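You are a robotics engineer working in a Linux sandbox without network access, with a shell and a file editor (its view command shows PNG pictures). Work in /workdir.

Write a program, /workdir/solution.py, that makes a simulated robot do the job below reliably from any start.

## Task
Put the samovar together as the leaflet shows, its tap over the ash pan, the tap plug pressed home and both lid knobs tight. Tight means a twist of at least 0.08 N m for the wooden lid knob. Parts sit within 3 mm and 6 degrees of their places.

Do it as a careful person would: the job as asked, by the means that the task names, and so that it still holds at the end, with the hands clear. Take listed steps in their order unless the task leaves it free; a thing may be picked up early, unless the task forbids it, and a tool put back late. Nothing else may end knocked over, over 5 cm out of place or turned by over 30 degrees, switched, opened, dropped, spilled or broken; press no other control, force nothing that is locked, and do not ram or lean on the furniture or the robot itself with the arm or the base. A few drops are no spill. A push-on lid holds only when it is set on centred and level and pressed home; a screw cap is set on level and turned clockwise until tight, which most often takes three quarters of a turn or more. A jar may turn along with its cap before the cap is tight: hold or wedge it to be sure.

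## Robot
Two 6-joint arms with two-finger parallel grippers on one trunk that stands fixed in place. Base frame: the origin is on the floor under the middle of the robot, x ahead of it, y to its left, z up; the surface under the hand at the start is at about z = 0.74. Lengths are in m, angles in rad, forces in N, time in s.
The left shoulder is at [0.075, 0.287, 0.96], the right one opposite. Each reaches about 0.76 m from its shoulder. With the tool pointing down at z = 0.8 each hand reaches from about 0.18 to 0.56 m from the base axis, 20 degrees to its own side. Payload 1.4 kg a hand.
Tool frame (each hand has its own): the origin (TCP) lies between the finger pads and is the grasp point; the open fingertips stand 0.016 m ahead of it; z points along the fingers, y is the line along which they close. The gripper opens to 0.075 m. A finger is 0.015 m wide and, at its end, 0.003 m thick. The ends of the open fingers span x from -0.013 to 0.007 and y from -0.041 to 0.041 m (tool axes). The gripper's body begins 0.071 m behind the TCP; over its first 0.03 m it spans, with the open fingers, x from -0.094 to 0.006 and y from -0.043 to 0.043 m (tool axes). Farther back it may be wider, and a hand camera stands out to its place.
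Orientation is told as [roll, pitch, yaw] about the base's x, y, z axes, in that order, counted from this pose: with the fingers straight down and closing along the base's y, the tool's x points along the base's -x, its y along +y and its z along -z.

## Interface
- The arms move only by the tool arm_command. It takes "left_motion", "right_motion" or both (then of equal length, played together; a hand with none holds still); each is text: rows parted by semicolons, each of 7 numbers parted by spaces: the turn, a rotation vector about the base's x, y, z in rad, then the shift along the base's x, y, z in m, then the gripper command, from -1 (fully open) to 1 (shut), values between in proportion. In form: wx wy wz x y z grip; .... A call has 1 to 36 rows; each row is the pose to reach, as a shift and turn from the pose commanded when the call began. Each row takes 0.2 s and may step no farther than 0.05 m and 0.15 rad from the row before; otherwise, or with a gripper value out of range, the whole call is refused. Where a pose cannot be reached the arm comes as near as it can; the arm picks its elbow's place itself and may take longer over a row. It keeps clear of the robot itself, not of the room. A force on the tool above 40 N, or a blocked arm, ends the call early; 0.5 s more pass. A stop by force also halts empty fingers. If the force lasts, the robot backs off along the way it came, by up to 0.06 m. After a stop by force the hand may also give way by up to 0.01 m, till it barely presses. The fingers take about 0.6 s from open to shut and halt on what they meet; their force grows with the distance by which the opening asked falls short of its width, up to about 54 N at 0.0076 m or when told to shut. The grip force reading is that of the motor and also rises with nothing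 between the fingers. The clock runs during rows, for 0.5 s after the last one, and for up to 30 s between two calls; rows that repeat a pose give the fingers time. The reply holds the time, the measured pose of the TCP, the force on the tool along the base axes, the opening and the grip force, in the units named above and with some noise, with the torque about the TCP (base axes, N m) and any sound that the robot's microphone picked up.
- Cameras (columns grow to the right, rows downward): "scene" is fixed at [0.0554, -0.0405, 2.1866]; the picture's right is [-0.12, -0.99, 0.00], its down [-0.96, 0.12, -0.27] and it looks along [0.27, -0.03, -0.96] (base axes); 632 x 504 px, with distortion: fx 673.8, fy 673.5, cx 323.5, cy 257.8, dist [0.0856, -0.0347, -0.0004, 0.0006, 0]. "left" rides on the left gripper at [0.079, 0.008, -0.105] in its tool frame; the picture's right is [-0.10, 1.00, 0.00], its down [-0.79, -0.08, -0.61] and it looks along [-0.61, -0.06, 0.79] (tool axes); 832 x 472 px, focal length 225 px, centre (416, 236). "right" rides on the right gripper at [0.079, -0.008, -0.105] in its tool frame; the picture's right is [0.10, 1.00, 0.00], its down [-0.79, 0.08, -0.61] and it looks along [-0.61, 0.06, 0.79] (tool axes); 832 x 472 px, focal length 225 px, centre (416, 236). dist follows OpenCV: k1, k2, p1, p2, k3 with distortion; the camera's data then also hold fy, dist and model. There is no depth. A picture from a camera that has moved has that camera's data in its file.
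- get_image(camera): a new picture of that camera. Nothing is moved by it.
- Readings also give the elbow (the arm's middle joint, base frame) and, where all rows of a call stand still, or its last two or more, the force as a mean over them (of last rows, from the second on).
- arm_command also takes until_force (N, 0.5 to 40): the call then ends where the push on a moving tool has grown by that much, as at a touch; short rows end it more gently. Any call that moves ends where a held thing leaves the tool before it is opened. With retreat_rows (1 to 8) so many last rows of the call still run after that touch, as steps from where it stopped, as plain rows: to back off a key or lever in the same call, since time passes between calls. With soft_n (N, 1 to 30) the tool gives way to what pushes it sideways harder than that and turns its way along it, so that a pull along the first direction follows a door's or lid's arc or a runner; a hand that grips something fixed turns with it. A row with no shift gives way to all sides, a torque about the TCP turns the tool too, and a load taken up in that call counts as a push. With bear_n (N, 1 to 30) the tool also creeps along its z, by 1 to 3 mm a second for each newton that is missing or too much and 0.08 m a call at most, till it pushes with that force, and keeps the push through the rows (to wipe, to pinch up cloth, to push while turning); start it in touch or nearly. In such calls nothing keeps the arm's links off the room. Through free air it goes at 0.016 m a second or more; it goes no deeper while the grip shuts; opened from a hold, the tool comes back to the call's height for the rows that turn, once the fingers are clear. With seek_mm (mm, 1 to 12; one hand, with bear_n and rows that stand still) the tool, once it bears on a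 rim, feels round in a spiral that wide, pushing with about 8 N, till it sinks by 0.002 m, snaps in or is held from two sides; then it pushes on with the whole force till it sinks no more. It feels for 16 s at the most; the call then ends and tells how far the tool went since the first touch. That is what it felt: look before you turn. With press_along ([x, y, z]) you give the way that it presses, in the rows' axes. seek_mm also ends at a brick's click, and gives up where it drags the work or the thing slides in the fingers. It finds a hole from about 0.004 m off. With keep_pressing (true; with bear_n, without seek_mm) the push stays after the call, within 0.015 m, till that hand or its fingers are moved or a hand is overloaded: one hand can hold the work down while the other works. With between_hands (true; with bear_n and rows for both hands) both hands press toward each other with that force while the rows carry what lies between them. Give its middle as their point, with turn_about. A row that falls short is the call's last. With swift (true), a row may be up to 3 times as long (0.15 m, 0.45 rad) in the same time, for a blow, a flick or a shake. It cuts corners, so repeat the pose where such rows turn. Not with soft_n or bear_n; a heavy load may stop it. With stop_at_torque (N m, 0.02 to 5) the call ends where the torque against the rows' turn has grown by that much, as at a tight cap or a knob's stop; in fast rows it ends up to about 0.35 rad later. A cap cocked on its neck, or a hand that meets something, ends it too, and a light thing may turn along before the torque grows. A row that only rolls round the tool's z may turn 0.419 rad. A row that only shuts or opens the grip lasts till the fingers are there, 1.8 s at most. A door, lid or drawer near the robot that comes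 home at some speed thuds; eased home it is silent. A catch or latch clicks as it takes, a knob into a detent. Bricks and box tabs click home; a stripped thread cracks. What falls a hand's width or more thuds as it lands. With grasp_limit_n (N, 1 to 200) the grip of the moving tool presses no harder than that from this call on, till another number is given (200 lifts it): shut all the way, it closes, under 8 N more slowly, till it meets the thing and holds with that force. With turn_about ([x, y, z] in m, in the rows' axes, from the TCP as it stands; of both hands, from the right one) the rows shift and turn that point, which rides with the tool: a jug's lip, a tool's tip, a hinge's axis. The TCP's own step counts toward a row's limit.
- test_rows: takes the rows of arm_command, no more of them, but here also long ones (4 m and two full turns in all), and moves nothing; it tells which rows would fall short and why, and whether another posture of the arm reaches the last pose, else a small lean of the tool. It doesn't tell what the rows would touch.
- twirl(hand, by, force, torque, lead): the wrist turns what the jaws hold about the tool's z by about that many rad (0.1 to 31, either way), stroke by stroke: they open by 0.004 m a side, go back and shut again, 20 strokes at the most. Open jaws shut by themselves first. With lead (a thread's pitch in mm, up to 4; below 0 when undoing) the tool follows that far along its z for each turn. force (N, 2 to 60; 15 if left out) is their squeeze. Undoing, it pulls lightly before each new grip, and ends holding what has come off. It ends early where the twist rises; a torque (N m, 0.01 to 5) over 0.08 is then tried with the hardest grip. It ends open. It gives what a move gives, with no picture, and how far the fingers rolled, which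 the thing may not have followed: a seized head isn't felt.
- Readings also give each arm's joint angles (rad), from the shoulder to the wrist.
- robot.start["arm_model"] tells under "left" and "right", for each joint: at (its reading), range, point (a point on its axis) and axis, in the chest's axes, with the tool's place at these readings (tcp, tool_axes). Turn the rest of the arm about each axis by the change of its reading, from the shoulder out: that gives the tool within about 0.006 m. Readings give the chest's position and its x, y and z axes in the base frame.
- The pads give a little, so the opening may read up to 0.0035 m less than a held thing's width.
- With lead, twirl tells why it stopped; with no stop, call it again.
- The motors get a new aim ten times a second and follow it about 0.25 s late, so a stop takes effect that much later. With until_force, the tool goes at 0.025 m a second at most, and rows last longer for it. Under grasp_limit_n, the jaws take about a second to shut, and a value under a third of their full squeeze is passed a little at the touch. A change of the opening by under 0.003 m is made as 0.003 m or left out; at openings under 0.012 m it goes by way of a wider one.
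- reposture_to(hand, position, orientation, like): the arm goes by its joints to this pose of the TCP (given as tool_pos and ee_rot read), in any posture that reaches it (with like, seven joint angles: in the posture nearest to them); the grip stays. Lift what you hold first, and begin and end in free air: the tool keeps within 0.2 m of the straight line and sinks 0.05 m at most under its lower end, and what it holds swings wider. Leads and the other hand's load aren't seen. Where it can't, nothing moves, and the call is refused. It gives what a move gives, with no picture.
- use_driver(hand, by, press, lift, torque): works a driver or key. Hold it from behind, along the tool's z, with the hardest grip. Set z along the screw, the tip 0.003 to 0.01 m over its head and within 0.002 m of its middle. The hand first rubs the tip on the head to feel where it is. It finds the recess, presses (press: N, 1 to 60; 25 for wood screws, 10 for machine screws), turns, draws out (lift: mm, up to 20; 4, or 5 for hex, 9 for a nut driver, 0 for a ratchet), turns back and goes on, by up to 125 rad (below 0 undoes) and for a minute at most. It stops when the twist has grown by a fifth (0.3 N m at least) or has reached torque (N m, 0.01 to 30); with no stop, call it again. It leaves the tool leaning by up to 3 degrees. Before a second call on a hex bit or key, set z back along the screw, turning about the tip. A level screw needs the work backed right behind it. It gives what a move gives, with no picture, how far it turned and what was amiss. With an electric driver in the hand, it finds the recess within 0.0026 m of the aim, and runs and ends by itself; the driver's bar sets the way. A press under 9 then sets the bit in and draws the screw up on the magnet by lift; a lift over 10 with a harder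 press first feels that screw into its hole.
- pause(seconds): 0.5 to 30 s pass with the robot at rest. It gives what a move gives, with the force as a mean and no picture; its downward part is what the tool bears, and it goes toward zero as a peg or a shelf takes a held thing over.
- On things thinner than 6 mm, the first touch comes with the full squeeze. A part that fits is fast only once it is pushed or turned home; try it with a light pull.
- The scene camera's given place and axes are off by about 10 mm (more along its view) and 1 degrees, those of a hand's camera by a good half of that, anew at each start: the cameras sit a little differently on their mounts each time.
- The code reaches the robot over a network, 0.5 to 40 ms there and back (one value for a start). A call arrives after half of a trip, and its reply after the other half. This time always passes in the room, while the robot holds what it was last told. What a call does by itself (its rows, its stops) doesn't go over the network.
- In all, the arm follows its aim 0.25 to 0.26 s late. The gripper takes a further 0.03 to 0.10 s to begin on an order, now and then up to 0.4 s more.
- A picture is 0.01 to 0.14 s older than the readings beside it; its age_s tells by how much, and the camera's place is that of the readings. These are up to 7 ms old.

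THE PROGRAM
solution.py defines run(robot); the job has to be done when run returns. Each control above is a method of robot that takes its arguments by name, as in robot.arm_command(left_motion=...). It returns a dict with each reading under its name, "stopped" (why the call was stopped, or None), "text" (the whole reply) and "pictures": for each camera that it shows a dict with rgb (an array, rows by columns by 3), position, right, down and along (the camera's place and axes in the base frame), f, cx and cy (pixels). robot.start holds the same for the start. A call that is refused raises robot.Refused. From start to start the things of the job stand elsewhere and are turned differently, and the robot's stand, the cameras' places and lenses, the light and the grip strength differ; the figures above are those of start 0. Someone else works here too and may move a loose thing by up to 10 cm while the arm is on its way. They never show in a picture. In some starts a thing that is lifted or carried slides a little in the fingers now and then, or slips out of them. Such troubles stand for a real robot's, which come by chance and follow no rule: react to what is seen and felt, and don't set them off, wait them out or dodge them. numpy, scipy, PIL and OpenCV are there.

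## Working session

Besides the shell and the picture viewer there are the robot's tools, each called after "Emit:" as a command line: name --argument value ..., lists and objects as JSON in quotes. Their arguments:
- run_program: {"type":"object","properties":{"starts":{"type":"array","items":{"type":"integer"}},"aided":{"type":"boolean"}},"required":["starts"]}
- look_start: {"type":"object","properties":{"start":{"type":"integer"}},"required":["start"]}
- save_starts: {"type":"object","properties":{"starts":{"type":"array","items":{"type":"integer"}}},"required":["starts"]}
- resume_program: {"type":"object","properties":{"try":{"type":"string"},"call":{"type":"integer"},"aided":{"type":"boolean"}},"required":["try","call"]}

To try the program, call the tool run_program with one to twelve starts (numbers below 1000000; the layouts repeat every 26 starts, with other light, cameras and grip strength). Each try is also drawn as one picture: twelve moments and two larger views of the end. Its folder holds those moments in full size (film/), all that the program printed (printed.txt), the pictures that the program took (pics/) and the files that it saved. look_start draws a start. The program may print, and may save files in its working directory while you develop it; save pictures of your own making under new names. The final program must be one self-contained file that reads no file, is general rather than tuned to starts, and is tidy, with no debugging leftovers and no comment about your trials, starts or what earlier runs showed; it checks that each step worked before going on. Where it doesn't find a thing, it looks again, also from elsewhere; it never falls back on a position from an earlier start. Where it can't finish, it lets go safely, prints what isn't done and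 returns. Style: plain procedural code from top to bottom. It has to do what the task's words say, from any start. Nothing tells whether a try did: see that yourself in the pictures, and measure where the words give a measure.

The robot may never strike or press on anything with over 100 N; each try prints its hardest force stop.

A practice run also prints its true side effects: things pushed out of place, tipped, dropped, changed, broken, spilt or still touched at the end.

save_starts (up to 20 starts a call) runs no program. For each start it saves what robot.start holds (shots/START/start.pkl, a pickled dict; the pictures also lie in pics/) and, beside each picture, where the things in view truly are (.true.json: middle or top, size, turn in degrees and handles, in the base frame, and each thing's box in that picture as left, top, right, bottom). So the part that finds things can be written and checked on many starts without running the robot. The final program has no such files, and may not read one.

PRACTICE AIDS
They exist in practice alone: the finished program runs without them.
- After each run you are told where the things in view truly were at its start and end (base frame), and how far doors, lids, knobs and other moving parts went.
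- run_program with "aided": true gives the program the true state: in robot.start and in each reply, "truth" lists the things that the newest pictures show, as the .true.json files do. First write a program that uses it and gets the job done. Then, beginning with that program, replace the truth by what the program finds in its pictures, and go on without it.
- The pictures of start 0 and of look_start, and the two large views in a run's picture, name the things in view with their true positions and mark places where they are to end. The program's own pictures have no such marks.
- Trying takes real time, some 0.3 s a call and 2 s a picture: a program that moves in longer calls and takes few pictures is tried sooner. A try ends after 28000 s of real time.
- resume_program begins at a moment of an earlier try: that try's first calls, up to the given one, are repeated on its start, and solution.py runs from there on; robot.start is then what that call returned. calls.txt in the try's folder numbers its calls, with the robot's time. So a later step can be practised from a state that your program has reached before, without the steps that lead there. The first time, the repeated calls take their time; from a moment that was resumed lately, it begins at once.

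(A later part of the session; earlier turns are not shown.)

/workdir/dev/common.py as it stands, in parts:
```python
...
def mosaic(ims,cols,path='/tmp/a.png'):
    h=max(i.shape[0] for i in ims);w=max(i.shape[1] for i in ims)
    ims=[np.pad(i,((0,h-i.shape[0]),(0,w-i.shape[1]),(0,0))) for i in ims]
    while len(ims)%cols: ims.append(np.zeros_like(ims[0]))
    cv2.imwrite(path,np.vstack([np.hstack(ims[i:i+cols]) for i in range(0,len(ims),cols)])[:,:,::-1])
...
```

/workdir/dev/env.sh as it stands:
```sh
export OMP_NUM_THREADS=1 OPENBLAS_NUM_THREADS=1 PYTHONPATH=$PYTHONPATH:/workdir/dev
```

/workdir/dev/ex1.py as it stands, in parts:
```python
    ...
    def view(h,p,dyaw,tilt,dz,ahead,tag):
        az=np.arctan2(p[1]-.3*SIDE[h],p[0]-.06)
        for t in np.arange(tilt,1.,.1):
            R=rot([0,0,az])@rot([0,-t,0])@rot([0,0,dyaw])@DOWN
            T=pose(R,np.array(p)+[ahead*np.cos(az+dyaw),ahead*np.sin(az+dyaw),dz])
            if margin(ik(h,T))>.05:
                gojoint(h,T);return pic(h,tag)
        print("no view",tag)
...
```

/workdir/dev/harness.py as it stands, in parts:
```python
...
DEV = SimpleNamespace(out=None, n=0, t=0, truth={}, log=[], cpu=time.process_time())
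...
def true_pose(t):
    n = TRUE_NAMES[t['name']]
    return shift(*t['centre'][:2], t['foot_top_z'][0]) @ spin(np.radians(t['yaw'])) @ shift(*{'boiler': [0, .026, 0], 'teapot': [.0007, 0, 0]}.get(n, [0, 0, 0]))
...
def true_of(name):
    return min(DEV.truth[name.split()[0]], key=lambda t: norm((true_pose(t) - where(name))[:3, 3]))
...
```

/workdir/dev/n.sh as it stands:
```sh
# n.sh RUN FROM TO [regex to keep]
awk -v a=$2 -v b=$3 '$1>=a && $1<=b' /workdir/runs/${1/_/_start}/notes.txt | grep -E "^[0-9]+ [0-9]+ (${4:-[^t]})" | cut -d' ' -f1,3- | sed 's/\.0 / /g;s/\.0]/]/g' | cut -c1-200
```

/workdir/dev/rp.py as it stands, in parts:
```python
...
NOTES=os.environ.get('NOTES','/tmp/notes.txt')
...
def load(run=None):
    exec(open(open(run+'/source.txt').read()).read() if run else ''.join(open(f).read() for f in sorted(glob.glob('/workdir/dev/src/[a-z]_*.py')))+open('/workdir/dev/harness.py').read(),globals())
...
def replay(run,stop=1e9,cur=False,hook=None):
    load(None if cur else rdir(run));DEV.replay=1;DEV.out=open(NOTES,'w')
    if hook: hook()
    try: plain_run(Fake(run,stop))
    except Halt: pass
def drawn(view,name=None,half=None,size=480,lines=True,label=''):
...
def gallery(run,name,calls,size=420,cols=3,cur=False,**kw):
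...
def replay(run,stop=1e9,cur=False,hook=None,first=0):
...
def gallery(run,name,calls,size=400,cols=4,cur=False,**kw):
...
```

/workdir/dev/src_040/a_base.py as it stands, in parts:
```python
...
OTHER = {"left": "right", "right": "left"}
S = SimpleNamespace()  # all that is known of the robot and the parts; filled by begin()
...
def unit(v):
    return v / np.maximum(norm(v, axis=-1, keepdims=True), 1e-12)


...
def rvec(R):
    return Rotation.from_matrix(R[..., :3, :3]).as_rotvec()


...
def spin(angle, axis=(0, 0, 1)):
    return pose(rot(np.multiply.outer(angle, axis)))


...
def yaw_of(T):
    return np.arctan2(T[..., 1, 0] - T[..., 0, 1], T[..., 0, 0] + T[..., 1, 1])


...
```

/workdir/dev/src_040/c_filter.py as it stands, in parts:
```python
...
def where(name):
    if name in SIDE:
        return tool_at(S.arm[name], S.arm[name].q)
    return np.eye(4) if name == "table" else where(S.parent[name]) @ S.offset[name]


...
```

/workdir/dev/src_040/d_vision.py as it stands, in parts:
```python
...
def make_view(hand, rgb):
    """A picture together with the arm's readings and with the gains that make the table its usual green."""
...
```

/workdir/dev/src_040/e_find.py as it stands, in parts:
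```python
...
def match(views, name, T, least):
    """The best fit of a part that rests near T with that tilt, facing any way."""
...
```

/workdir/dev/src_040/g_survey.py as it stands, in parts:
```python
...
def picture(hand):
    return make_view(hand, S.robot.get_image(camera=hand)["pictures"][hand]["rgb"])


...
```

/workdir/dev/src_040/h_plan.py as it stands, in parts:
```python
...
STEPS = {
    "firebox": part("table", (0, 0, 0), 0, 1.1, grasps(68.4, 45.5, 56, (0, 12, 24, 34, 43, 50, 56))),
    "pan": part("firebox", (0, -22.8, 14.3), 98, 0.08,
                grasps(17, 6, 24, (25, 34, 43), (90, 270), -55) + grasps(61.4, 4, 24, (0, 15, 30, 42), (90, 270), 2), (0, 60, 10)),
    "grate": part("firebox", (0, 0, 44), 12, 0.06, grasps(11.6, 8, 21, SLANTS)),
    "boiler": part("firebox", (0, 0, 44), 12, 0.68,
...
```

```bash
cd /workdir/dev; . env.sh; ./n.sh 040_72 354 354 'REPLY' | cut -c1-1500; ./n.sh 040_83 574 574 'REPLY' | cut -c1-1500; ./n.sh 040_83 793 821 'track|hold|grip|steer|plan' | grep -a -E 'strainer|teapot|steer' | cut -c1-200; cat rp.py
```

```text
354 REPLY arm_command stopped in row 25 (left hand): the force on the tool passed its limit at 40 N (the readings are from after the stop); the commanded pose is now the measured one ["left joints all
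574 REPLY arm_command stopped in row 5 (left hand): the force on the tool passed its limit at 40 N (the readings are from after the stop); the commanded pose is now the measured one ["left joints allo
795 track strainer True 0.48 0.97 1.00 463.08 0.74 [0.6 1.3 0.1 2 -0.9 0]
797 track strainer True 0.41 0.96 1.00 464.46 2.04 [-0.8 0.2 -1 3.4 0.1 -0.2]
797 steer left [-2.1 0.4 -2.9] [0.5 -0 -0] 1.27
798 steer left [1.9 -3.3 4.6] [-0.2 -0.3 0.1] 2.03
799 steer left [-2 2.2 -3.2] [1 0.4 0] 1.75
802 track strainer True 0.37 0.98 1.00 469.91 2.17 [-0.8 1 1.3 2.8 1.7 -0]
802 steer left [-1.7 3.8 -2.8] [1 0.3 0.1] 3.47
803 steer left [-0.4 1.7 -0.6] [0.3 0.1 0.2] 1.29
804 steer left [-0 1.8 -0] [0.3 -0 0.3] 1.23
806 grip strainer 53.70 55.20 55.20
807 track strainer True 0.41 0.98 0.98 397.22 2.54 [-1.1 2.2 1 15.8 5 -0]
809 track strainer True 0.46 0.99 0.98 395.70 0.67 [-0.3 0.6 0.6 1.1 -1.4 -0.1]
809 hold strainer 53.70 [-1.5 2.5 -0.2] [0.6 0.2 0] tilt 0.68 z 36.15 mass 0.02
811 track teapot True 0.61 0.89 0.61 544.77 1.12 [0.9 -0.4 0.6 -0.4 -3.4 -0.5]
811 track strainer True 0.46 1.00 0.98 396.29 0.72 [-0.3 0.7 0.5 2.2 0.4 -0.1]
811 hold strainer 53.70 [-1.5 2.5 -0.2] [0.6 0.2 0] tilt 0.65 z 323.82 mass 0.02
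813 track teapot True 0.65 0.88 0.91 797.74 1.67 [-0.7 1.1 0.4 4.8 -2.3 2.7]
814 track teapot True 0.60 0.89 0.61 542.54 0.42 [0.2 -0.1 0.1 -0.3 -1.1 -0.4]
814 track strainer True 0.31 1.00 0.82 299.64 1.32 [0.8 0.3 -0.1 -0.2 1 -0.5]
814 track strainer True 0.42 1.00 0.90 314.19 0.83 [-0.2 0.3 0.4 -0.4 -1.3 -0]
814 track strainer True 0.29 1.00 0.82 299.65 1.34 [0.8 0.3 -0.2 0.3 1.7 -0.5]
814 hold strainer 53.70 [-1.3 2.4 -0.2] [0.6 0.2 -0] tilt 0.65 z 323.77 mass 0.02
816 track teapot True 0.62 0.88 0.87 702.41 0.70 [-0 0.3 0.2 0.2 -0.2 0.7]
817 track teapot True 0.57 0.90 0.76 464.50 1.53 [0.2 -0.2 0.5 -0.4 -2.3 -4.6]
817 track strainer True 0.29 0.99 0.77 314.13 1.32 [0.4 0.7 -0.2 -2 -0.1 -0.3]
817 track strainer True 0.43 1.00 0.93 335.09 1.13 [-0.2 0.3 0.5 0.9 -2.2 -0]
817 track strainer True 0.31 0.99 0.77 309.73 1.28 [0.4 0.6 -0.1 -1.3 -0.4 -0.3]
817 hold strainer 53.70 [-1.3 2.7 -0.2] [0.6 0.2 -0] tilt 0.83 z 309.06 mass 0.02
817 steer left [-1.8 2.1 -3.3] [-0 -0.2 -0] 4.02
819 track teapot True 0.59 0.88 0.85 692.25 0.61 [-0 0.2 0.1 -0.2 0.1 0.3]
820 track teapot True 0.59 0.91 0.81 441.47 1.19 [0.3 -0.2 -0 -0.2 -2 -3]
820 track strainer True 0.32 0.99 0.75 303.01 1.14 [0.5 0.3 -0 1.1 1 -0.4]
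820 track strainer True 0.41 1.00 0.94 350.16 1.33 [-0.3 0.4 0.3 0.3 -2.7 -0]
820 track strainer True 0.29 0.99 0.76 300.63 1.10 [0.4 0.3 -0.1 1.3 1.2 -0.4]
820 hold strainer 53.70 [-1.2 2.9 -0.2] [0.7 0.2 -0] tilt 0.27 z 305.76 mass 0.02
820 steer left [-0.4 0.4 0] [-0.5 -0.5 -0] 0.81
"""replay: exec(open('rp.py').read()); replay(run, stop=call number, cur=True for the current sources)"""
import glob,pickle,io,sys,os
NOTES=os.environ.get('NOTES','/tmp/notes.txt')
class Halt(BaseException): pass
def load(run=None):
    exec(open(open(run+'/source.txt').read()).read() if run else ''.join(open(f).read() for f in sorted(glob.glob('/workdir/dev/src/[a-z]_*.py')))+open('/workdir/dev/harness.py').read(),globals())
def rdir(run): return sorted(glob.glob('/workdir/runs/'+run.replace('_','_start')))[-1]
def entries(run):
    for name in sorted(glob.glob(rdir(run)+'/log.pkl*')):
        f=open(name,'rb')
        while f.peek(1): yield pickle.load(f)
class Fake:
    class Refused(Exception): pass
    def __init__(s,run,stop): s.it=entries(run);s.start=next(s.it);s.stop=stop;keep_truth(s.start)
    def __getattr__(s,k):
        def call(**kw):
            if DEV.n>=s.stop: raise Halt
            DEV.n+=1;k0,kw0,r=next(s.it,(None,)*3)
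            if k0!=k or kw0.get('camera')!=kw.get('camera') or set(kw0)!=set(kw): print('diverged at',DEV.n,k0,k);raise Halt
            if isinstance(r,str): raise s.Refused(r)
            for p in r['pictures'].values(): p['rgb']=cv2.imdecode(p['rgb'],1);DEV.rgb=p['rgb'];DEV.cam=kw.get('camera')
            DEV.t=r.get('time',DEV.t);DEV.last=r
            if k=='get_image': keep_truth(r)
            return r
        return call
def replay(run,stop=1e9,cur=False,hook=None):
    load(None if cur else rdir(run));DEV.replay=1;DEV.out=open(NOTES,'w')
    if hook: hook()
    try: plain_run(Fake(run,stop))
    except Halt: pass
def drawn(view,name=None,half=None,size=480,lines=True,label=''):
    rgb=(255*(np.clip(view.fine,0,255)/255)**.7).astype('u1');W=inv(camera_frame(view.arm)[0])
    if name:
        p=apply(W@where(name),SHAPES[name].middle)[0];c=project(p);half=half or FOCAL*SHAPES[name].radius/norm(p)*1.7+15;s=size/2/half;dim=(size,size)
    else: c=CENTRE;s=1;dim=(832,472)
    o=(np.array(dim)-1)/2;im=cv2.warpAffine(rgb,np.c_[np.eye(2)*s,o-s*c],dim,flags=cv2.INTER_CUBIC)
    for n in S.parent if lines else ():
        T=W@where(n)
        for u in (edge_pixels(outline(view,SHAPES[n],T,neighbours(view,n,T))[0],T)[0]-c)*s+o: cv2.circle(im,tuple(np.round(u).astype(int).tolist()),int(s>2.5),(255,0,0) if n==name or not name else (0,255,255),-1)
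    im=im[::-1,::-1].copy();cv2.putText(im,str(label),(4,18),0,.6,(255,255,0),2);return im
from common import mosaic,plot
def state(run,n,cur=True):
    load(None if cur else rdir(run));DEV.replay=1;DEV.out=open(NOTES,'w');vars(S).update(pickle.load(open(rdir(run)+'/state_%d.pkl'%n,'rb')),view={})
def gallery(run,name,calls,size=420,cols=3,cur=False,**kw):
    ims=[]
    def hook():
        global track
        t0=track
        def track(view,names=None):
            s=t0(view,names)
            if DEV.n in calls and len(ims)<len(calls): ims.append(drawn(view,name if isinstance(name,str) else name[calls.index(DEV.n)],size=size,label=DEV.n,**kw))
            return s
    replay(run,max(calls),cur,hook,first=min(calls)-1);mosaic(ims,cols)
def replay(run,stop=1e9,cur=False,hook=None,first=0):
    global begin,survey,compare,choose_site
    load(None if cur else rdir(run));DEV.replay=1;DEV.out=open(NOTES,'w')
    ns=sorted(int(f.split('_')[-1][:-4]) for f in glob.glob(rdir(run)+'/state_*.pkl'))
    resumed='def survey(): pass' in open(open(rdir(run)+'/source.txt').read()).read()
    fake=Fake(run,stop);DEV.n=ns[0] if resumed else 0
    ok=[n for n in ns if n<=max(first,DEV.n) and (lambda s:s['focus']==list(STEPS)[min(len(s['done']),11)])(pickle.load(open(rdir(run)+'/state_%d.pkl'%n,'rb')))]
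    if ok:
        while DEV.n<ok[-1]:
            e=next(fake.it);DEV.n+=1
            if e[0]=='get_image': keep_truth(e[2])
        def begin(robot): vars(S).update(pickle.load(open(rdir(run)+'/state_%d.pkl'%ok[-1],'rb')),robot=robot,view={})
        survey=compare=lambda:None;choose_site=lambda:[]
    if hook: hook()
    try: plain_run(fake)
    except Halt: pass
    except Trouble as e: print(e)
def gallery(run,name,calls,size=400,cols=4,cur=False,**kw):
    ims=[]
    def hook():
        global look
        l0=look
        def look(*hands,**k):
            s=l0(*hands,**k)
            if DEV.n in calls:
                for h in hands: ims.append(drawn(S.view[h],name if isinstance(name,str) else name[calls.index(DEV.n)],size=size,label='%d %s'%(DEV.n,h),**kw))
            return s
    replay(run,max(calls),cur,hook,first=min(calls)-1);mosaic(ims,cols)
def mkstate(run,n):
    replay(run,n,first=n-1);pickle.dump({k: v for k, v in vars(S).items() if k not in ('robot', 'view', 'views')}, open(rdir(run)+'/mid_%d.pkl' % n, 'wb'))

def history(run,name,a=0,b=1e9):
    last=None
    for i,e in enumerate(entries(run)):
        if i>b: break
        r=e if i==0 else e[2]
        if i>=a and (i==0 or e[0]=='get_image'):
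            now=[(t['centre'],t['yaw'],t['tilt']) for t in r.get('truth',[]) if TRUE_NAMES.get(t['name'])==name]
            if now and now!=last: print(i,*now);last=now
def rel(run,name,parent,a,b):
    for i,e in enumerate(entries(run)):
        if i>b: break
        if i and e[0]=='get_image':
            keep_truth(e[2])
            if i>=a and name in DEV.fresh:
                P=true_pose(DEV.truth[parent][0]);print(i,e[1]['camera'][0],*[str((inv(P)@true_pose(t))[:3,3]*1000)+' %.0f %.0f'%(np.degrees(yaw_of(inv(P)@true_pose(t))),t['tilt']) for t in DEV.truth[name]],P[:2,3]*1000,DEV.truth[parent][0]['yaw'])
```

```bash
cd /workdir/dev; . env.sh; grep -a '^354 .*REPLY' ../runs/040_start72/notes.txt | cut -c1-1200; grep -a '^574 .*REPLY' ../runs/040_start83/notes.txt | cut -c1-1200; python - <<'EOF'
exec(open('rp.py').read())
gallery('040_83','strainer',[797,802,807,814,820],size=400,cols=4)
EOF
```

```text
354 551 REPLY arm_command stopped in row 25 (left hand): the force on the tool passed its limit at 40 N (the readings are from after the stop); the commanded pose is now the measured one ["left joints allow a turn about the tool's z of: [0.873, -3.316]", 'stops so far: 1, the hardest at 40 N', 'stopped in row 25 (left hand): the force on the tool passed its limit at 40 N (the readings are from after the stop); the commanded pose is now the measured one']
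574 1003 REPLY arm_command stopped in row 5 (left hand): the force on the tool passed its limit at 40 N (the readings are from after the stop); the commanded pose is now the measured one ["left joints allow a turn about the tool's z of: [4.014, -0.349]", 'stops so far: 1, the hardest at 40 N', 'stopped in row 5 (left hand): the force on the tool passed its limit at 40 N (the readings are from after the stop); the commanded pose is now the measured one']
```

View /tmp/a.png

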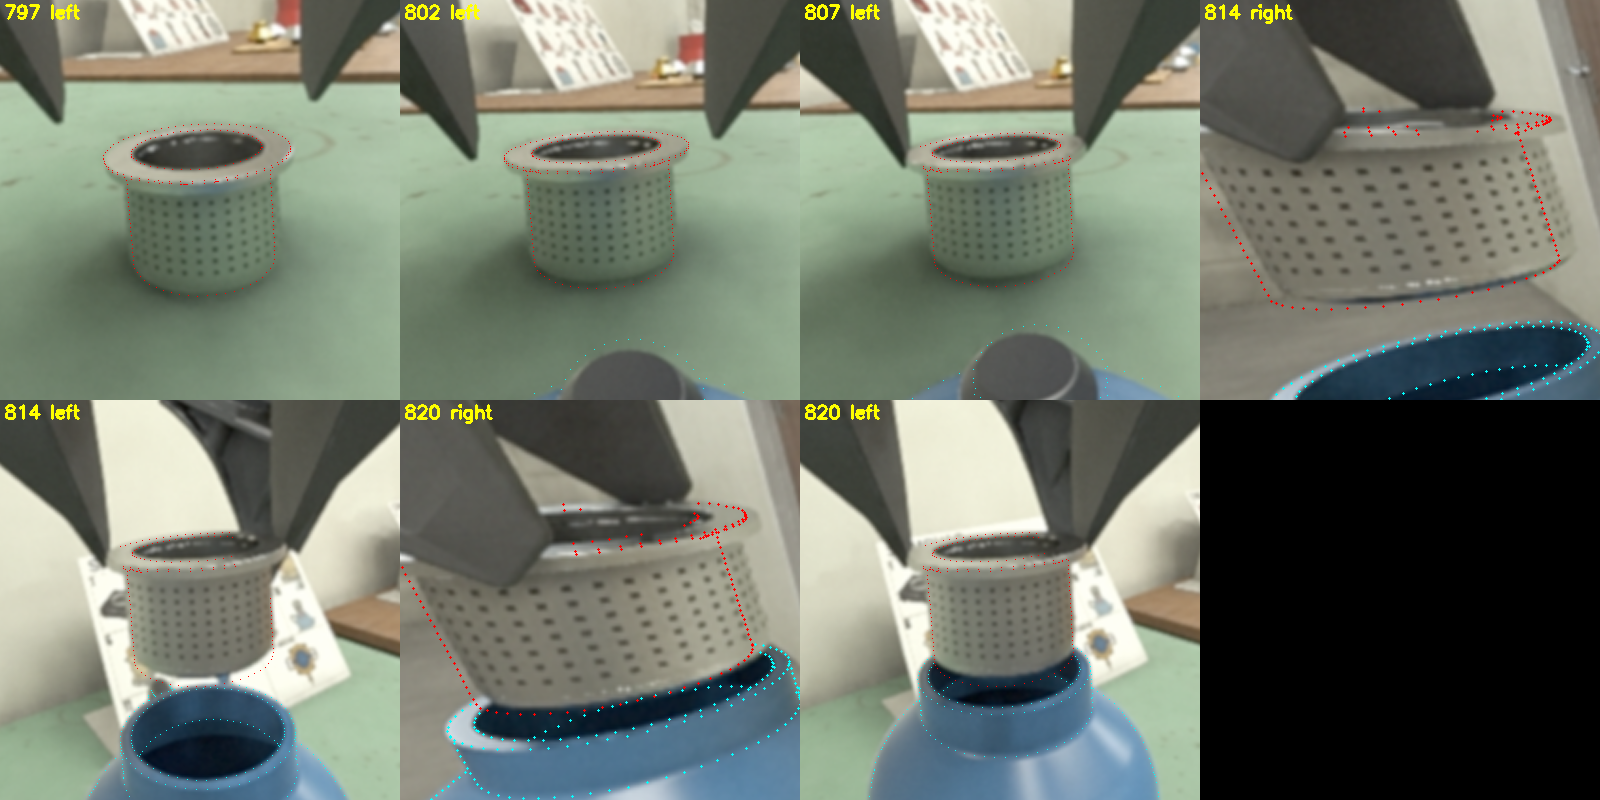

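```bash
cd /workdir/dev; . env.sh; sed -n 1,140p src/b_shapes.py; python - <<'EOF'
import json,glob
f=sorted(glob.glob('/workdir/shots/0/pics/*scene*.true.json'))[0]
d=json.load(open(f))
for t in (d if isinstance(d,list) else d.get('things',d)):
    print(t['name'],t.get('size'))
EOF
```

```text
# ---------------------------------------------------------------- the parts' shapes (mm)

# Mean and spread of each tone in lightness, redness and yellowness.
PALETTE = {
    "table": (5.04, -.30, .05, .22, .05, .04), "mirror": (4.65, -.24, .05, .30, .09, .05),
    "steel": (5.25, -.07, .00, .35, .06, .06), "grey": (4.75, -.06, .04, .40, .10, .08),
    "iron": (4.40, .00, .05, .25, .08, .06), "black": (4.00, -.04, .01, .30, .14, .11),
    "brass": (4.65, .19, .60, .28, .13, .15), "bronze": (4.15, .28, .55, .30, .20, .16),
    "blue": (4.80, -.52, -.32, .28, .13, .10), "navy": (4.25, -.52, -.33, .30, .15, .12),
    "brown": (4.50, .21, .19, .28, .12, .07), "wood": (4.90, .23, .33, .25, .09, .08)}
TONE = {name: i for i, name in enumerate(PALETTE)}
TINT, TINT_SPREAD = np.hsplit(np.float32(list(PALETTE.values())), 2)


def stations(length):
    count = int(np.clip(length / 0.0013, 1, 28 + length / 0.005))
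    return (np.arange(count) + 0.5) / count


def lathe(outline, at=(0, 0, 0), axis=(0, 0, 1)):
    """A turned shape from words: tones and radius,height pairs, with ~ at a soft corner.

    A row of its edges holds a point, the edge's run there, both faces' normals and whether it is sharp.
    """
    corners, sharp, tones = [], [], []
    for word in outline.split():
        if word in TONE:
            tone = TONE[word]
        else:
            corners.append([float(v) / 1000 for v in word.rstrip("~").split(",")])
            sharp.append(not word.endswith("~"))
            tones.append(tone)
    at, up = np.array(at) / 1000, unit(np.array(axis, float))
    spoke = unit(np.cross([0.31, 0.95, 0.02], up))
    runs = np.diff(corners, axis=0)
    faces = unit(runs[:, ::-1] * [1, -1])
    edges, cones = [], []
    for i, (r, z) in enumerate(corners):
        if r > 0:
            out = rot(np.outer(2 * np.pi * stations(2 * np.pi * r), up)) @ spoke
            a, b = faces[max(i - 1, 0)], faces[min(i, len(faces) - 1)]
            edges.append(np.c_[at + r * out + z * up, np.cross(up, out) * 2 * np.pi * r / len(out),
                               a[0] * out + a[1] * up, b[0] * out + b[1] * up, np.full(len(out), sharp[i])])
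    out, before, after = (rot(np.outer((np.arange(60) + d) * np.pi / 30, up)) @ spoke for d in (0, -0.5, 0.5))
    for (r, z), (dr, dz), n, tone in zip(corners, runs, faces, tones[1:]):
        cones.append([*(at + z * up), *(up if dz >= 0 else -up), max(abs(dz), 2e-5), r, dr, tone])
        along = stations(np.hypot(dr, dz)) if abs(dz) > max(0.0005, 0.2 * abs(dr)) else []
        edges += [np.c_[at + (r + s * dr) * out + (z + s * dz) * up, (dr * out + dz * up) / len(along),
                        n[0] * before + n[1] * up, n[0] * after + n[1] * up, np.zeros(60)] for s in along]
    return SimpleNamespace(edges=np.vstack(edges), cones=np.array(cones), solids=[])


def rod(tone, a, b, r):
    return lathe(f"{tone} {r},0~ {r},{norm(np.subtract(b, a))}~", a, np.subtract(b, a))


def solid(top, side, corners):
    """A convex shape, with one tone on top and one on its sides."""
    hull = ConvexHull(np.array(list(corners)) / 1000)
    seams = {tuple(sorted(np.delete(hull.simplices[i], k))): [i, j]
             for i, row in enumerate(hull.neighbors) for k, j in enumerate(row)}
    edges = []
    for ends, faces in seams.items():
        (a, b), (n, m) = hull.points[list(ends)], hull.equations[faces, :3]
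        along = stations(norm(b - a)) if n @ m < 0.999 else []
        edges += [[*(a + s * (b - a)), *((b - a) / len(along)), *n, *m, n @ m < 0.5] for s in along]
    planes = np.unique(hull.equations.round(7), axis=0)
    tones = np.where(planes[:, 2] > 0.5, TONE[top], TONE[side])
    return SimpleNamespace(edges=np.array(edges), cones=np.zeros((0, 10)), solids=[np.c_[planes, tones]])


def box(top, side, xs, ys, zs):
    return solid(top, side, product(xs, ys, zs))


def shape(pieces, bulk, blob, period=0.0):
    """Joins pieces. bulk: rounded boxes (radius, top, x, y, half x, half y) for keeping clear.

    blob: tone, radius and height of the patch that it makes from afar. period: the turn after which
    it looks the same, or 0 if it is round. The front, with slot, handle and tap, is at -y.
    """
    edges = np.vstack([p.edges for p in pieces])
    _, sparse = np.unique((edges[:, :3] / 0.02).round(), axis=0, return_index=True)
    height = edges[:, 2].max()
    return SimpleNamespace(
        edges=edges, cones=np.vstack([p.cones for p in pieces]), solids=[s for p in pieces for s in p.solids],
        points=edges[sparse, :3], middle=np.array([[0, 0, height / 2]]), height=height,
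        radius=norm(edges[:, :3] - [0, 0, height / 2], axis=1).max(),
        bulk=np.array([(*b, 0, 0, 0, 0)[:6] for b in bulk]) / 1000, blob=blob, period=period)


SHAPES = {
    "lid": shape(
        [lathe("brass 62,0~ 62,7~ 69.1,8 69.1,9.9~ 26.9,10.5 26.9,22 22.9,22 bronze 22.9,8"),
         *[lathe("steel 2.3,10 2.3,16.2~ 0,16.2", (x, 0, 0)) for x in (-56, 56)]],
        [(69, 11), (27, 22), (3, 17, -56), (3, 17, 56)], ("brass", 69, 10), np.pi),
    "firebox": shape(
        [box("iron", "iron", (-60, 60), (-60, 60), (10.5, 44)), box("black", "black", (-33, 33), (-60.1, -55), (15, 38.5)),
         lathe("iron 34.2,44 34.2,56 steel 30.3,56 iron 30.3,44.1 20.6,44.1 black 0,44.1")],
        [(6, 44, 0, 0, 55, 55), (34, 51)], ("iron", 66, 38), 2 * np.pi),
    "teapot": shape(
        [lathe("navy 24,0 24,8~ blue 31.3,13~ 40.5,20~ 44.3,27~ 44.7,35~ 44.1,43~ 42.3,50~ 37.6,57~ 26.8,65.6 26.8,77 "
               "23.6,77 navy 23.6,65 black 40,40~ 0,8"),
         rod("black", (-38, 0, 58), (-63.5, 0, 60.6), 4), rod("black", (-71.5, 0, 53.6), (-72, 0, 36), 4),
         rod("black", (-44, 0, 28), (-61.5, 0, 29), 4), rod("blue", (44, 0, 31.7), (55, 0, 38.3), 6.8),
         rod("blue", (60, 0, 42), (63, 0, 57), 5.1), rod("blue", (68, 0, 63.3), (76, 0, 68), 4)],
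        [(45, 56), (35, 63), (27, 77), (6, 65, -55, 0, 16), (6, 72, 62, 0, 11)], ("blue", 45, 40), 2 * np.pi),
    "boiler": shape(
        [lathe("bronze 40,0 40,22.4 brass 68,51.3 68,134.7 64.5,134.7 bronze 64.5,54~ 38,28~ 22,28~"),
         lathe("grey 22,28~ 22,172 steel 17.4,172 black 17.4,60~ 0,60"),
         lathe("bronze 0,44.8 10.8,44.8 10.8,67.4 brass 5.9,67.4 bronze 5.9,50~ 0,50", (0, -93.8, 0)),
         rod("brass", (0, -68, 58.5), (0, -82.8, 58.5), 5), rod("brass", (0, -104.8, 58.5), (0, -117, 52.3), 4),
         rod("brass", (0, -116, 52), (0, -117.3, 42), 4),
         *[rod("brown", (x, -15, 112.3), (x, 15, 112.3), 6.2) for x in (-94.8, 94.8)],
         *[rod("brass", (s * 64, y, 108.2), (s * 91.8, y, 112.3), 2.7) for s in (-1, 1) for y in (-24.8, 24.8)]],
        [(69, 135), (22, 172), (9, 119, 0, 0, 92, 19), (11, 68, 0, -97, 0, 16)], ("brass", 70, 90), 2 * np.pi),
    "pan": shape(
        [box("steel", "grey", (-30, 30), (-36, 60), (1, 2)), box("steel", "grey", (-30.7, 30.7), (58.4, 60.8), (1, 19.6)),
         *[box("steel", "grey", (s * 28.3, s * 30.7), (-37, 60.8), (1, 19.6)) for s in (-1, 1)],
         box("steel", "grey", (-30.7, 30.7), (-36.5, -34.1), (1, 19.6)),
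         box("steel", "grey", (-35.6, 35.6), (-40.1, -37.2), (0, 24)),
         box("brown", "brown", (-8.5, 8.5), (-60.2, -40.1), (7.5, 19.2))],
        [(5, 20, 0, 11, 26, 45), (3, 24, 0, -38.5, 33), (5, 19, 0, -50, 4, 6)], ("steel", 44, 12), 2 * np.pi),
    "grate": shape([lathe("black 28,0 28,5 iron 5.8,5 black 5.8,21 iron 0,21")], [(28, 5), (6, 21)], ("iron", 28, 5)),
    "cap": shape([lathe("navy 17,0 17,6~ blue 26.6,6.5 26.6,9.7~ 6.7,16 black 6.7,27.8 iron 5.5,29~ 0,29")],
                 [(27, 13), (7, 29)], ("blue", 27, 12)),
    "block": shape([lathe("wood 22,0 22,16 6.2,16 black 6.2,4~")], [(22, 16)], ("wood", 22, 14)),
    "crown": shape([lathe("mirror 25.4,0 25.4,22~ 30,24.4 30,38 steel 26.8,38 grey 26.8,28~ steel 18.7,28 mirror 18.7,25~")],
                   [(30, 38)], ("steel", 30, 34)),
    "strainer": shape([lathe("mirror 21.5,0 21.5,30~ 27.6,32.4 27.6,33 steel 19.5,33 grey 19.5,2~ 0,2")],
                      [(28, 33)], ("steel", 28, 33)),
    "plug": shape(
        [lathe("brass 0,0 5.3,0 5.3,23.7 0,23.7"),
         solid("brass", "brass", [(s * x, y, z) for s in (-1, 1) for y in (-2.75, 2.75)
                                  for x, z in ((5.9, 26), (13, 36.3), (13, 39.3), (1.8, 50))])],
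        [(6, 24), (3, 50, 0, 0, 10)], ("brass", 11, 32), np.pi),
    "knob 1": shape([lathe("brown 0,0 8.5,0 11.9,13.3~ 11.9,19 9.2,22~ 0,22")], [(12, 22)], ("brown", 13, 15))}
SHAPES["knob 2"] = SHAPES["knob 1"]


samovar firebox [0.12, 0.12, 0.056]
ash pan [0.072, 0.122, 0.024]
fire grate [0.057, 0.057, 0.021]
brass boiler [0.203, 0.193, 0.172]
boiler lid [0.143, 0.143, 0.022]
teapot crown [0.062, 0.062, 0.038]
enamel teapot [0.155, 0.092, 0.077]
tea strainer [0.055, 0.055, 0.033]
enamel teapot lid [0.054, 0.054, 0.029]
tap plug [0.027, 0.011, 0.05]
wooden lid knob [0.024, 0.024, 0.022]
wooden lid knob [0.024, 0.024, 0.022]
key block [0.048, 0.048, 0.016]
```

```bash
cd /workdir/dev; . env.sh; grep -n "def versus" -A14 harness.py; cat > es.py <<'EOF'
import glob,re,sys,numpy as np,collections
np.set_printoptions(precision=2,suppress=True,linewidth=200)
D=collections.defaultdict(list)
for r in sys.argv[1:]:
  for f in sorted(glob.glob('/workdir/runs/%s_start*/notes.txt'%r)):
    L=open(f,errors='ignore').read().splitlines();last=None;pend=None;hold=None
    for l in L:
        m=re.match(r'(\d+) \S+ versus (.+?) true \[(.*?)\] yaw (\S+) tilt (\S+) mine \[(.*?)\] \[(.*?)\]',l)
        h=re.match(r'(\d+) \S+ hold (.+?) [\d.]+ \[(.*?)\] \[(.*?)\]',l)
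        if h: hold=np.array(h[3].split(),float)
        if m:
            last=(m[2],np.array(m[3].split(),float),np.array(m[6].split(),float))
            if pend: pend.append(last);D[pend[2][0]].append(pend);pend=None
        elif ' entered ' in l and last: pend=[f.split('/')[3].replace('start',''),l.split()[0],last,hold]
for k,v in D.items():
    E=[];bad=[]
    for run,n,(nm,t,m),hold,(nm2,t2,m2) in v:
        if nm.startswith('knob') and t[0]*m[0]<0: t=t*[-1,-1,1]
        e=t-m;E.append([*e,*hold])
        zs=np.median([x[4][1][2] for x in v])
        if k!='pan' and t2[2]>zs+2.5 or np.hypot(*e[:2])>2.6: bad.append((run,n,e.round(1).tolist(),'FAIL' if t2[2]>zs+2.5 else ''))
    E=np.array(E);print(k,len(v),'med',np.median(E,0),'mad',1.48*np.median(abs(E-np.median(E,0)),0))
    for b in bad[:14]: print('     ',*b)
EOF
python es.py 035 036 037 040
```

```text
31:def versus(name, parent):
32-    if name.split()[0] in DEV.truth and parent in DEV.truth:
33-        a, b = inv(true_pose(true_of(parent))) @ true_pose(true_of(name)), inv(where(parent)) @ where(name)
34-        if not SHAPES[parent].period: a = spin(yaw_of(true_pose(true_of(parent))) - yaw_of(where(parent))) @ a
35-        note('versus', name, 'true', a[:3, 3] * 1000, 'yaw %.0f tilt %.0f' % (np.degrees(yaw_of(a)), true_of(name)['tilt']), 'mine', b[:3, 3] * 1000, np.degrees(rvec(b)))
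36-def tell(*names, camera=None):
37-    if camera and getattr(DEV, 'chatty', 0): S.robot.get_image(camera=camera)
38-    if not camera or getattr(DEV, 'chatty', 0): note('TRUE', *['%s %s yaw %.0f tilt %.0f;' % (n, true_pose(true_of(n))[:3, 3] * 1000 - [0, 0, 740], true_of(n)['yaw'], true_of(n)['tilt']) for n in names if n.split()[0] in DEV.fresh])
39-def checkpoint(label):
40-    if not getattr(DEV, 'replay', 0): pickle.dump({k: v for k, v in vars(S).items() if k not in ('robot', 'view', 'views')}, open('state_%d.pkl' % DEV.n, 'wb'))
41-    note('CHECKPOINT', label)
42-def verdict():
43-    out = []
44-    for n in S.done[1:]:
45-        p = STEPS[n].parent; P = true_pose(true_of(p))
pan 48 med [-0.05  1.15 -0.2   0.1   0.3  -0.6 ] mad [0.81 0.67 0.59 0.44 0.96 0.89]
      036_52 121 [-1.5, 2.3, 0.1] 
      036_56 176 [-1.8, 2.2, -0.4] 
      037_60 166 [-2.3, 2.2, 0.1] 
      040_71 157 [-0.5, 2.9, -0.7] 
      040_76 138 [-1.1, 2.4, -0.2] 
grate 48 med [ 0.15 -0.1  -0.75 -0.3  -0.2  -0.05] mad [0.37 0.44 0.52 1.04 0.44 0.81]
boiler 50 med [ 0.85 -1.   -2.15  0.2   0.8  -0.4 ] mad [0.81 0.67 1.04 1.04 2.07 1.63]
      035_44 196 [1.8, -2.3, -3.1] 
      035_45 241 [2.3, -1.9, -6.3] 
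      035_47 238 [2.8, -1.7, -3.9] 
      037_61 234 [1.2, -1.2, -2.6] FAIL
      037_63 254 [0.2, -1.0, -1.4] FAIL
      037_64 196 [1.6, -2.9, -4.8] 
      037_69 190 [-0.8, -2.6, -4.1] 
plug 55 med [ 0.8  0.1 -0.7  0.  -0.1  0. ] mad [0.89 0.44 0.89 0.74 0.15 0.89]
      035_26 300 [2.8, -0.2, -1.8] 
      035_41 236 [0.7, -0.7, -5.4] FAIL
      035_41 247 [3.0, 0.8, -6.4] FAIL
      035_41 267 [6.8, 0.9, -8.1] FAIL
      035_41 278 [7.6, -0.1, -8.2] FAIL
      035_41 312 [11.2, 0.2, 4.3] FAIL
      035_41 328 [22.5, 0.1, -8.0] FAIL
      035_41 354 [43.9, 1.8, -5.7] FAIL
      035_41 373 [44.0, 0.1, -5.9] FAIL
      035_44 243 [-2.8, -0.1, 0.8] FAIL
      037_68 292 [2.6, 0.6, 0.0] 
lid 47 med [ 0.4  0.  -1.5 -0.3 -0.6 -0.2] mad [0.44 0.44 0.74 0.44 0.74 1.04]
knob 1 80 med [ 0.3  -0.05 -0.5   0.   -0.1   0.65] mad [0.59 1.55 0.44 0.44 0.44 0.96]
      035_42 393 [1.1, -0.1, -1.1] FAIL
      037_64 333 [0.6, -11.9, -0.6] FAIL
      037_64 349 [0.4, -11.3, -0.3] 
      037_64 368 [1.4, -10.0, -0.1] 
      037_64 390 [0.3, -11.0, -0.8] FAIL
      037_64 433 [1.9, -10.8, -0.7] FAIL
      037_64 446 [1.4, -10.3, -0.1] FAIL
      037_64 465 [1.8, -10.2, 0.0] FAIL
      037_64 478 [1.6, -10.4, 0.1] 
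      037_64 524 [2.1, -11.2, -0.6] FAIL
      037_64 552 [1.6, -10.3, -1.2] FAIL
      037_64 571 [1.4, -10.4, -0.4] FAIL
      037_64 584 [0.9, -9.6, -0.3] FAIL
      037_64 627 [1.4, -8.5, -1.0] FAIL
knob 2 70 med [ 0.4   0.45 -0.9   0.1   0.    0.75] mad [0.59 1.41 0.59 0.37 0.52 0.81]
      037_66 752 [0.3, 2.6, -1.5] FAIL
      037_66 768 [1.2, 2.9, -0.9] FAIL
      037_66 781 [1.0, 3.0, -1.7] FAIL
      037_66 794 [0.7, 2.6, -1.6] FAIL
      037_66 838 [0.9, 3.2, -0.5] FAIL
      037_66 851 [0.5, 2.6, -1.9] FAIL
      037_66 864 [0.8, 3.2, -1.4] FAIL
      037_66 880 [1.2, 3.0, -1.8] FAIL
      037_66 936 [0.7, 3.7, -1.3] FAIL
      037_66 949 [0.3, 3.7, -1.1] FAIL
      037_66 962 [0.0, 3.8, -1.2] FAIL
      037_66 975 [0.6, 3.5, -1.7] FAIL
      037_66 1019 [0.8, 2.9, -0.5] FAIL
      037_66 1035 [0.8, 3.6, -1.3] FAIL
crown 44 med [ 0.35  0.   -0.75 -0.4   0.15  0.15] mad [0.67 0.67 0.37 0.81 0.59 0.67]
teapot 44 med [ 0.6   0.15 -1.15 -0.1  -0.55 -0.15] mad [0.59 0.74 0.52 0.81 1.11 0.81]
strainer 51 med [-0.7  0.4 -0.8 -1.1  0.7  0.5] mad [0.89 1.78 0.74 1.48 2.52 0.89]
      035_33 727 [-1.7, 2.1, -0.3] 
      035_44 910 [-1.4, -2.5, -0.6] 
      035_45 727 [-5.6, -7.8, -9.2] FAIL
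      035_45 741 [-4.9, -7.8, -9.7] FAIL
      035_45 761 [-5.4, -7.1, -8.4] FAIL
      035_45 775 [-4.9, -7.6, -9.3] FAIL
      036_54 1023 [-0.6, -2.0, -0.4] FAIL
      040_72 700 [-1.9, 1.5, -1.1] FAIL
      040_83 821 [-2.9, 1.9, -0.1] FAIL
      040_83 841 [-2.9, 2.5, -1.0] FAIL
      040_83 855 [-2.9, 1.9, -0.8] FAIL
      040_83 872 [-4.3, 2.2, -0.6] 
cap 44 med [-0.2   0.   -0.4  -1.45  0.3   0.45] mad [0.44 0.52 0.44 1.33 1.18 0.74]
```

```bash
cd /workdir/dev; . env.sh; cat kdump.py; cat common.py | head -30; ls /workdir/runs | wc -l; df -h /tmp | tail -1
```

```text
exec(open('rp.py').read())
import re
for d in sorted(glob.glob('/workdir/runs/03[567]*')):
    tag=d.split('/')[-1].replace('_start','_')
    L=open(d+'/notes.txt').read().split('\n')
    for kn in ('knob 1','knob 2'):
        c=[int(l.split()[0]) for l in L if l.endswith('CHECKPOINT '+kn) and int(l.split()[0])>200]
        if not c: continue
        e=[int(l.split()[0]) for l in L if ' entered ' in l and int(l.split()[0])>c[0]]
        if not e: continue
        shots=[]
        def hook():
            global check_hold
            c0=check_hold
            def check_hold(hand,*cams):
                r=c0(hand,*cams)
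                if cams:
                    st=pickle.dumps({k:v for k,v in vars(S).items() if k not in('robot','view','views')})
                    shots.append((DEV.n,hand,st,{h:dict(arm=v.arm,fine=v.fine.astype('f2'),clear=v.clear,gain=v.gain) for h,v in S.view.items()},dict(DEV.truth)))
                return r
        replay(tag,e[0]-1,False,hook,first=c[0])
        pickle.dump((kn,[shots[0],shots[1],shots[-1]]),open('/tmp/kn/%s_%s.pkl'%(tag,kn[-1]),'wb'));print(tag,kn,len(shots),end='; ',flush=True)
import json,pickle,glob,numpy as np,cv2
def truth(s):
    out={}
    for c in ['scene','left','right']:
        for t in json.load(open(f'/workdir/shots/{s}/pics/000_{c}.true.json'))['things']:
            out[(t['name'],tuple(t['centre']))]=t
    return list(out.values())
def start(s): return pickle.load(open(f'/workdir/shots/{s}/start.pkl','rb'))
def mosaic(ims,cols,path='/tmp/a.png'):
    h=max(i.shape[0] for i in ims);w=max(i.shape[1] for i in ims)
    ims=[np.pad(i,((0,h-i.shape[0]),(0,w-i.shape[1]),(0,0))) for i in ims]
    while len(ims)%cols: ims.append(np.zeros_like(ims[0]))
    cv2.imwrite(path,np.vstack([np.hstack(ims[i:i+cols]) for i in range(0,len(ims),cols)])[:,:,::-1])
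def crop(rgb,c,half,size=460,label='',flip=True):
    s=size/(2*half);M=np.array([[s,0,size/2-s*c[0]],[0,s,size/2-s*c[1]]])
    im=cv2.warpAffine(rgb,M,(size,size),flags=cv2.INTER_CUBIC)
    if flip: im=im[::-1,::-1].copy()
    cv2.putText(im,str(label),(4,18),0,.6,(255,255,0),2);return im
def plot(series,size=(520,380),title=''):
    im=np.full((size[1],size[0],3),255,'u1');X=np.concatenate([np.asarray(s[0],float) for s in series]);Y=np.concatenate([np.asarray(s[1],float) for s in series])
    x0,x1,y0,y1=X.min(),X.max()+1e-9,Y.min(),Y.max()+1e-9
    f=lambda x,y:(int(45+(x-x0)/(x1-x0)*(size[0]-60)),int(size[1]-25-(y-y0)/(y1-y0)*(size[1]-45)))
    def ticks(a,b):
        s=10**np.floor(np.log10((b-a)/3));s*=[k for k in (1,2,5,10) if (b-a)/(s*k)<=9][0];return np.arange(np.ceil(a/s),np.floor(b/s)+1)*s
    for t in ticks(x0,x1): cv2.line(im,f(t,y0),f(t,y1),(215,215,215));cv2.putText(im,'%g'%t,(f(t,y0)[0]-10,size[1]-8),0,.4,(0,0,0))
    for t in ticks(y0,y1): cv2.line(im,f(x0,t),f(x1,t),(215,215,215));cv2.putText(im,'%g'%t,(2,f(x0,t)[1]+4),0,.4,(0,0,0))
    for s,c in zip(series,[(220,0,0),(0,150,0),(0,0,220),(200,0,200),(0,170,170),(150,120,0),(0,0,0)]*9):
        P=[f(x,y) for x,y in zip(s[0],s[1])]
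        for a,b in zip(P,P[1:]):
            if len(s)<3: cv2.line(im,a,b,c,1,cv2.LINE_AA)
164
/dev/vda        252G   28G   54G  34% /
```

```bash
cd /workdir/dev; . env.sh; mkdir -p /tmp/ev; cat > evdump.py <<'EOF'
"""evdump.py PART RUNGLOB: perception events from the part's checkpoint to its first entry"""
exec(open('rp.py').read())
import copy
part=sys.argv[1]
for d in sorted(sum((glob.glob('/workdir/runs/%s_*'%r) for r in sys.argv[2:]),[])):
    tag=d.split('/')[-1].replace('_start','_')
    L=open(d+'/notes.txt').read().split('\n')
    cs=[(int(l.split()[0]),l.split('CHECKPOINT ')[1]) for l in L if 'CHECKPOINT ' in l];f0=[n for n,p in cs if p=='firebox'][0]
    c=[n for n,p in cs if p==part and n>f0]
    if not c: continue
    e=[int(l.split()[0]) for l in L if ' entered ' in l and int(l.split()[0])>c[0]]
    if not e or any(' TROUBLE ' in l and c[0]<int(l.split()[0])<e[0] for l in L): continue
    EV=[];DEPTH=[0];ST=[]
    def hook():
        g=globals()
        def wrap_(k):
            f=g[k]
            def w(*a,**kw):
                if k=='pick': EV.clear();ST[:]=[pickle.dumps({k:v for k,v in vars(S).items() if k not in('robot','view','views')})];return f(*a,**kw)
                if k=='make_view': EV.append(('pic',a[1].copy()))
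                elif not DEPTH[0]: EV.append((k,copy.deepcopy(a),copy.deepcopy((S.arm,S.drive))))
                DEPTH[0]+=1
                try: return f(*a,**kw)
                finally: DEPTH[0]-=1
            g[k]=w
        for k in 'pick make_view let_drift doubt look check_hold centre_in_jaws hand_over'.split(): wrap_(k)
    replay(tag,e[0]-1,False,hook,first=c[0])
    pickle.dump((ST[0],EV,dict(DEV.truth)),open('/tmp/ev/%s_%s.pkl'%(part,tag),'wb'));print(tag,end=' ',flush=True)
EOF
cat > ev.py <<'EOF'
exec(open('rp.py').read())
load();DEV.replay=1;DEV.out=open(NOTES,'w')
def play(f,each=None):
    global picture
    st,EV,DEV.truth=pickle.load(open(f,'rb'));vars(S).update(pickle.loads(st),view={})
    pics=iter([e[1] for e in EV if e[0]=='pic']);picture=lambda hand:make_view(hand,next(pics))
    for e in EV:
        if e[0]!='pic':
            S.arm,S.drive=e[2];globals()[e[0]](*e[1])
            if each: each(e)
def error(name):
    parent=STEPS[name].parent;hand=S.parent[name]
    d=(where(name)-where(parent)-true_pose(true_of(name))+true_pose(true_of(parent)))[:3,3]
    T=where(hand);y=unit(T[:3,1]*[1,1,0]);x=np.cross(y,[0,0,1])
    P=true_pose(true_of(parent));P=P@spin(yaw_of(where(parent))-yaw_of(P))
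    d=where(parent)[:3,:3]@(inv(where(parent))@where(name)-inv(P)@true_pose(true_of(name)))[:3,3]
    return np.array([d@x,d@y,d[2]])*1000
def files(part): return sorted(glob.glob('/tmp/ev/%s_*.pkl'%part))
EOF
time python evdump.py strainer 035 036 037 040
```

```text
035_26 
real	0m4.708s
user	0m4.502s
sys	0m0.165s
```

```bash
cd /workdir/dev; . env.sh; sed -i 's/\bpart\b/PART_/g' evdump.py; time python evdump.py strainer 035 036 037 040 | wc -w; cat > /tmp/s1.py <<'EOF'
exec(open('ev.py').read())
ims=[];E=[]
for f in files('strainer'):
    play(f);e=error('strainer');hand=S.parent['strainer'];w=S.drive[hand].way;E.append(e)
    T=(S.offset['strainer']@w.T)
    print(f[-10:-4],hand[0],'%.2f'%w.slant,e,T[:3,3]*1000,np.degrees(rvec(T)))
    ims.append(drawn(S.view[OTHER[hand]],'strainer',size=400,lines=False,label=f[-10:-4],half=110))
mosaic(ims[::4][:12],4)
EOF
time python /tmp/s1.py
```

```text
43
035_26 r 0.49 [-0.0 0.7 -0.4] [1.7 -0.1 -2.0] [-0.6 -0.5 0.3]
035_32 l 0.73 [-0.0 0.6 0.8] [-4.8 0.5 2.8] [0.9 1.0 -1.4]
035_33 l 0.73 [-2.7 0.4 0.3] [0.7 0.4 -1.7] [0.4 -0.3 -0.1]
035_40 r 0.49 [-0.7 0.6 0.3] [1.4 -0.2 -2.2] [-0.1 0.4 0.0]
035_42 r 0.49 [0.5 0.6 -0.3] [0.1 -0.0 -0.5] [0.2 -0.6 -0.0]
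035_43 l 0.49 [-1.3 0.2 1.3] [2.4 0.0 -1.1] [-0.4 0.9 0.1]
035_44 r 0.61 [-2.8 -0.1 0.6] [2.4 -0.3 -2.7] [-0.2 0.3 -0.1]
035_45 r 0.84 [1.2 -0.2 9.0] [0.8 -0.5 -2.1] [-0.2 0.9 -0.3]
035_47 l 0.61 [0.3 1.2 2.0] [1.6 0.3 -1.9] [-0.4 -1.3 0.5]
035_51 r 0.84 [1.4 0.4 1.1] [-0.0 0.0 -1.4] [0.1 0.0 -0.0]
036_41 r 0.84 [0.5 -0.0 -0.4] [0.7 -0.1 -0.5] [-0.2 -0.7 0.1]
036_44 r 0.61 [-1.7 0.4 1.3] [3.9 -0.4 -3.7] [-0.2 -2.4 0.5]
036_46 r 0.84 [-1.7 -0.6 0.9] [0.9 0.1 -1.3] [0.7 0.2 -0.9]
036_49 l 0.49 [-0.4 0.2 0.5] [2.5 0.0 -2.1] [0.3 -0.4 -0.2]
036_50 r 0.73 [0.8 0.3 0.9] [-0.3 -0.1 -1.3] [0.2 0.7 -0.6]
036_52 r 0.49 [1.7 0.7 -0.3] [0.5 -0.1 -1.1] [0.6 -0.6 -0.1]
036_53 l 0.61 [-0.8 0.0 0.8] [2.8 0.4 -1.7] [0.1 0.4 0.0]
036_54 r 0.61 [-2.0 0.5 0.4] [0.8 0.1 -0.4] [0.2 0.6 -0.4]
036_55 l 0.73 [0.7 0.8 1.5] [1.4 0.5 -1.2] [-0.3 0.5 -0.1]
036_56 l 0.61 [-0.4 -0.4 -0.0] [1.0 0.0 -2.0] [-0.0 0.4 -0.1]
036_57 l 0.84 [0.9 0.4 1.4] [-0.3 0.3 1.2] [0.5 -0.3 -0.2]
036_58 l 0.73 [0.2 0.8 1.4] [-2.5 0.8 0.9] [0.9 2.0 -0.9]
037_59 l 0.73 [-1.8 -0.3 1.5] [3.1 0.1 -1.7] [-0.2 0.6 0.1]
037_60 r 0.73 [1.5 -0.6 0.6] [-1.2 -0.2 -0.3] [-0.5 -0.1 0.4]
037_61 r 0.73 [-1.6 -0.0 1.6] [3.2 0.0 -2.1] [0.3 0.2 -0.1]
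037_62 r 0.73 [-1.8 -0.1 0.2] [2.1 -0.3 -1.8] [0.2 0.7 -0.1]
037_63 r 0.61 [-2.3 0.6 1.2] [1.4 -0.4 -1.3] [0.0 0.6 -0.0]
037_65 r 0.61 [1.4 0.4 0.4] [1.2 -0.2 -0.4] [0.6 0.3 -0.4]
037_67 r 0.84 [0.7 0.6 1.3] [-0.5 -0.4 0.3] [-0.1 2.3 0.2]
037_68 r 0.49 [1.2 0.7 -0.1] [-1.3 0.1 0.1] [0.1 1.1 -0.4]
037_69 l 0.61 [-2.0 0.2 0.5] [3.0 0.2 -2.8] [-0.2 -0.9 0.3]
037_70 r 0.61 [-1.4 0.2 1.0] [2.9 -0.1 -2.3] [0.2 0.5 0.0]
040_71 r 0.84 [-1.2 -0.1 1.3] [1.1 -0.3 -2.2] [0.3 0.8 -0.3]
040_72 l 0.84 [-2.4 0.3 1.1] [1.3 0.3 -2.6] [-0.3 0.7 0.3]
040_75 l 0.49 [1.1 0.0 0.1] [1.1 -0.1 -0.6] [-0.5 -0.1 0.4]
040_76 r 0.73 [-1.9 0.0 1.3] [0.4 -0.5 -0.9] [-0.5 0.8 0.3]
040_77 r 0.84 [-0.9 0.6 0.7] [3.5 -0.3 -3.0] [-0.7 0.0 0.4]
040_78 r 0.49 [-1.1 -0.7 -0.0] [1.5 -0.5 -1.7] [0.4 -0.2 0.0]
040_79 l 0.49 [-1.5 -0.3 0.5] [2.6 0.1 -1.2] [0.0 0.7 0.0]
040_80 r 0.61 [-0.9 0.9 0.4] [0.7 -0.1 -1.6] [-0.2 0.2 -0.2]
040_81 r 0.73 [-1.6 -0.3 0.6] [1.8 -0.0 -2.8] [0.4 0.4 0.3]
040_82 l 0.61 [-1.1 0.2 0.6] [-0.4 0.1 -1.6] [-0.4 -0.1 -0.1]
040_83 l 0.84 [-3.2 1.1 0.0] [1.8 0.3 -1.8] [-0.1 0.8 0.1]
real	2m50.302s
user	2m45.962s
sys	0m3.320s

real	1m32.716s
user	1m32.057s
sys	0m0.451s
```

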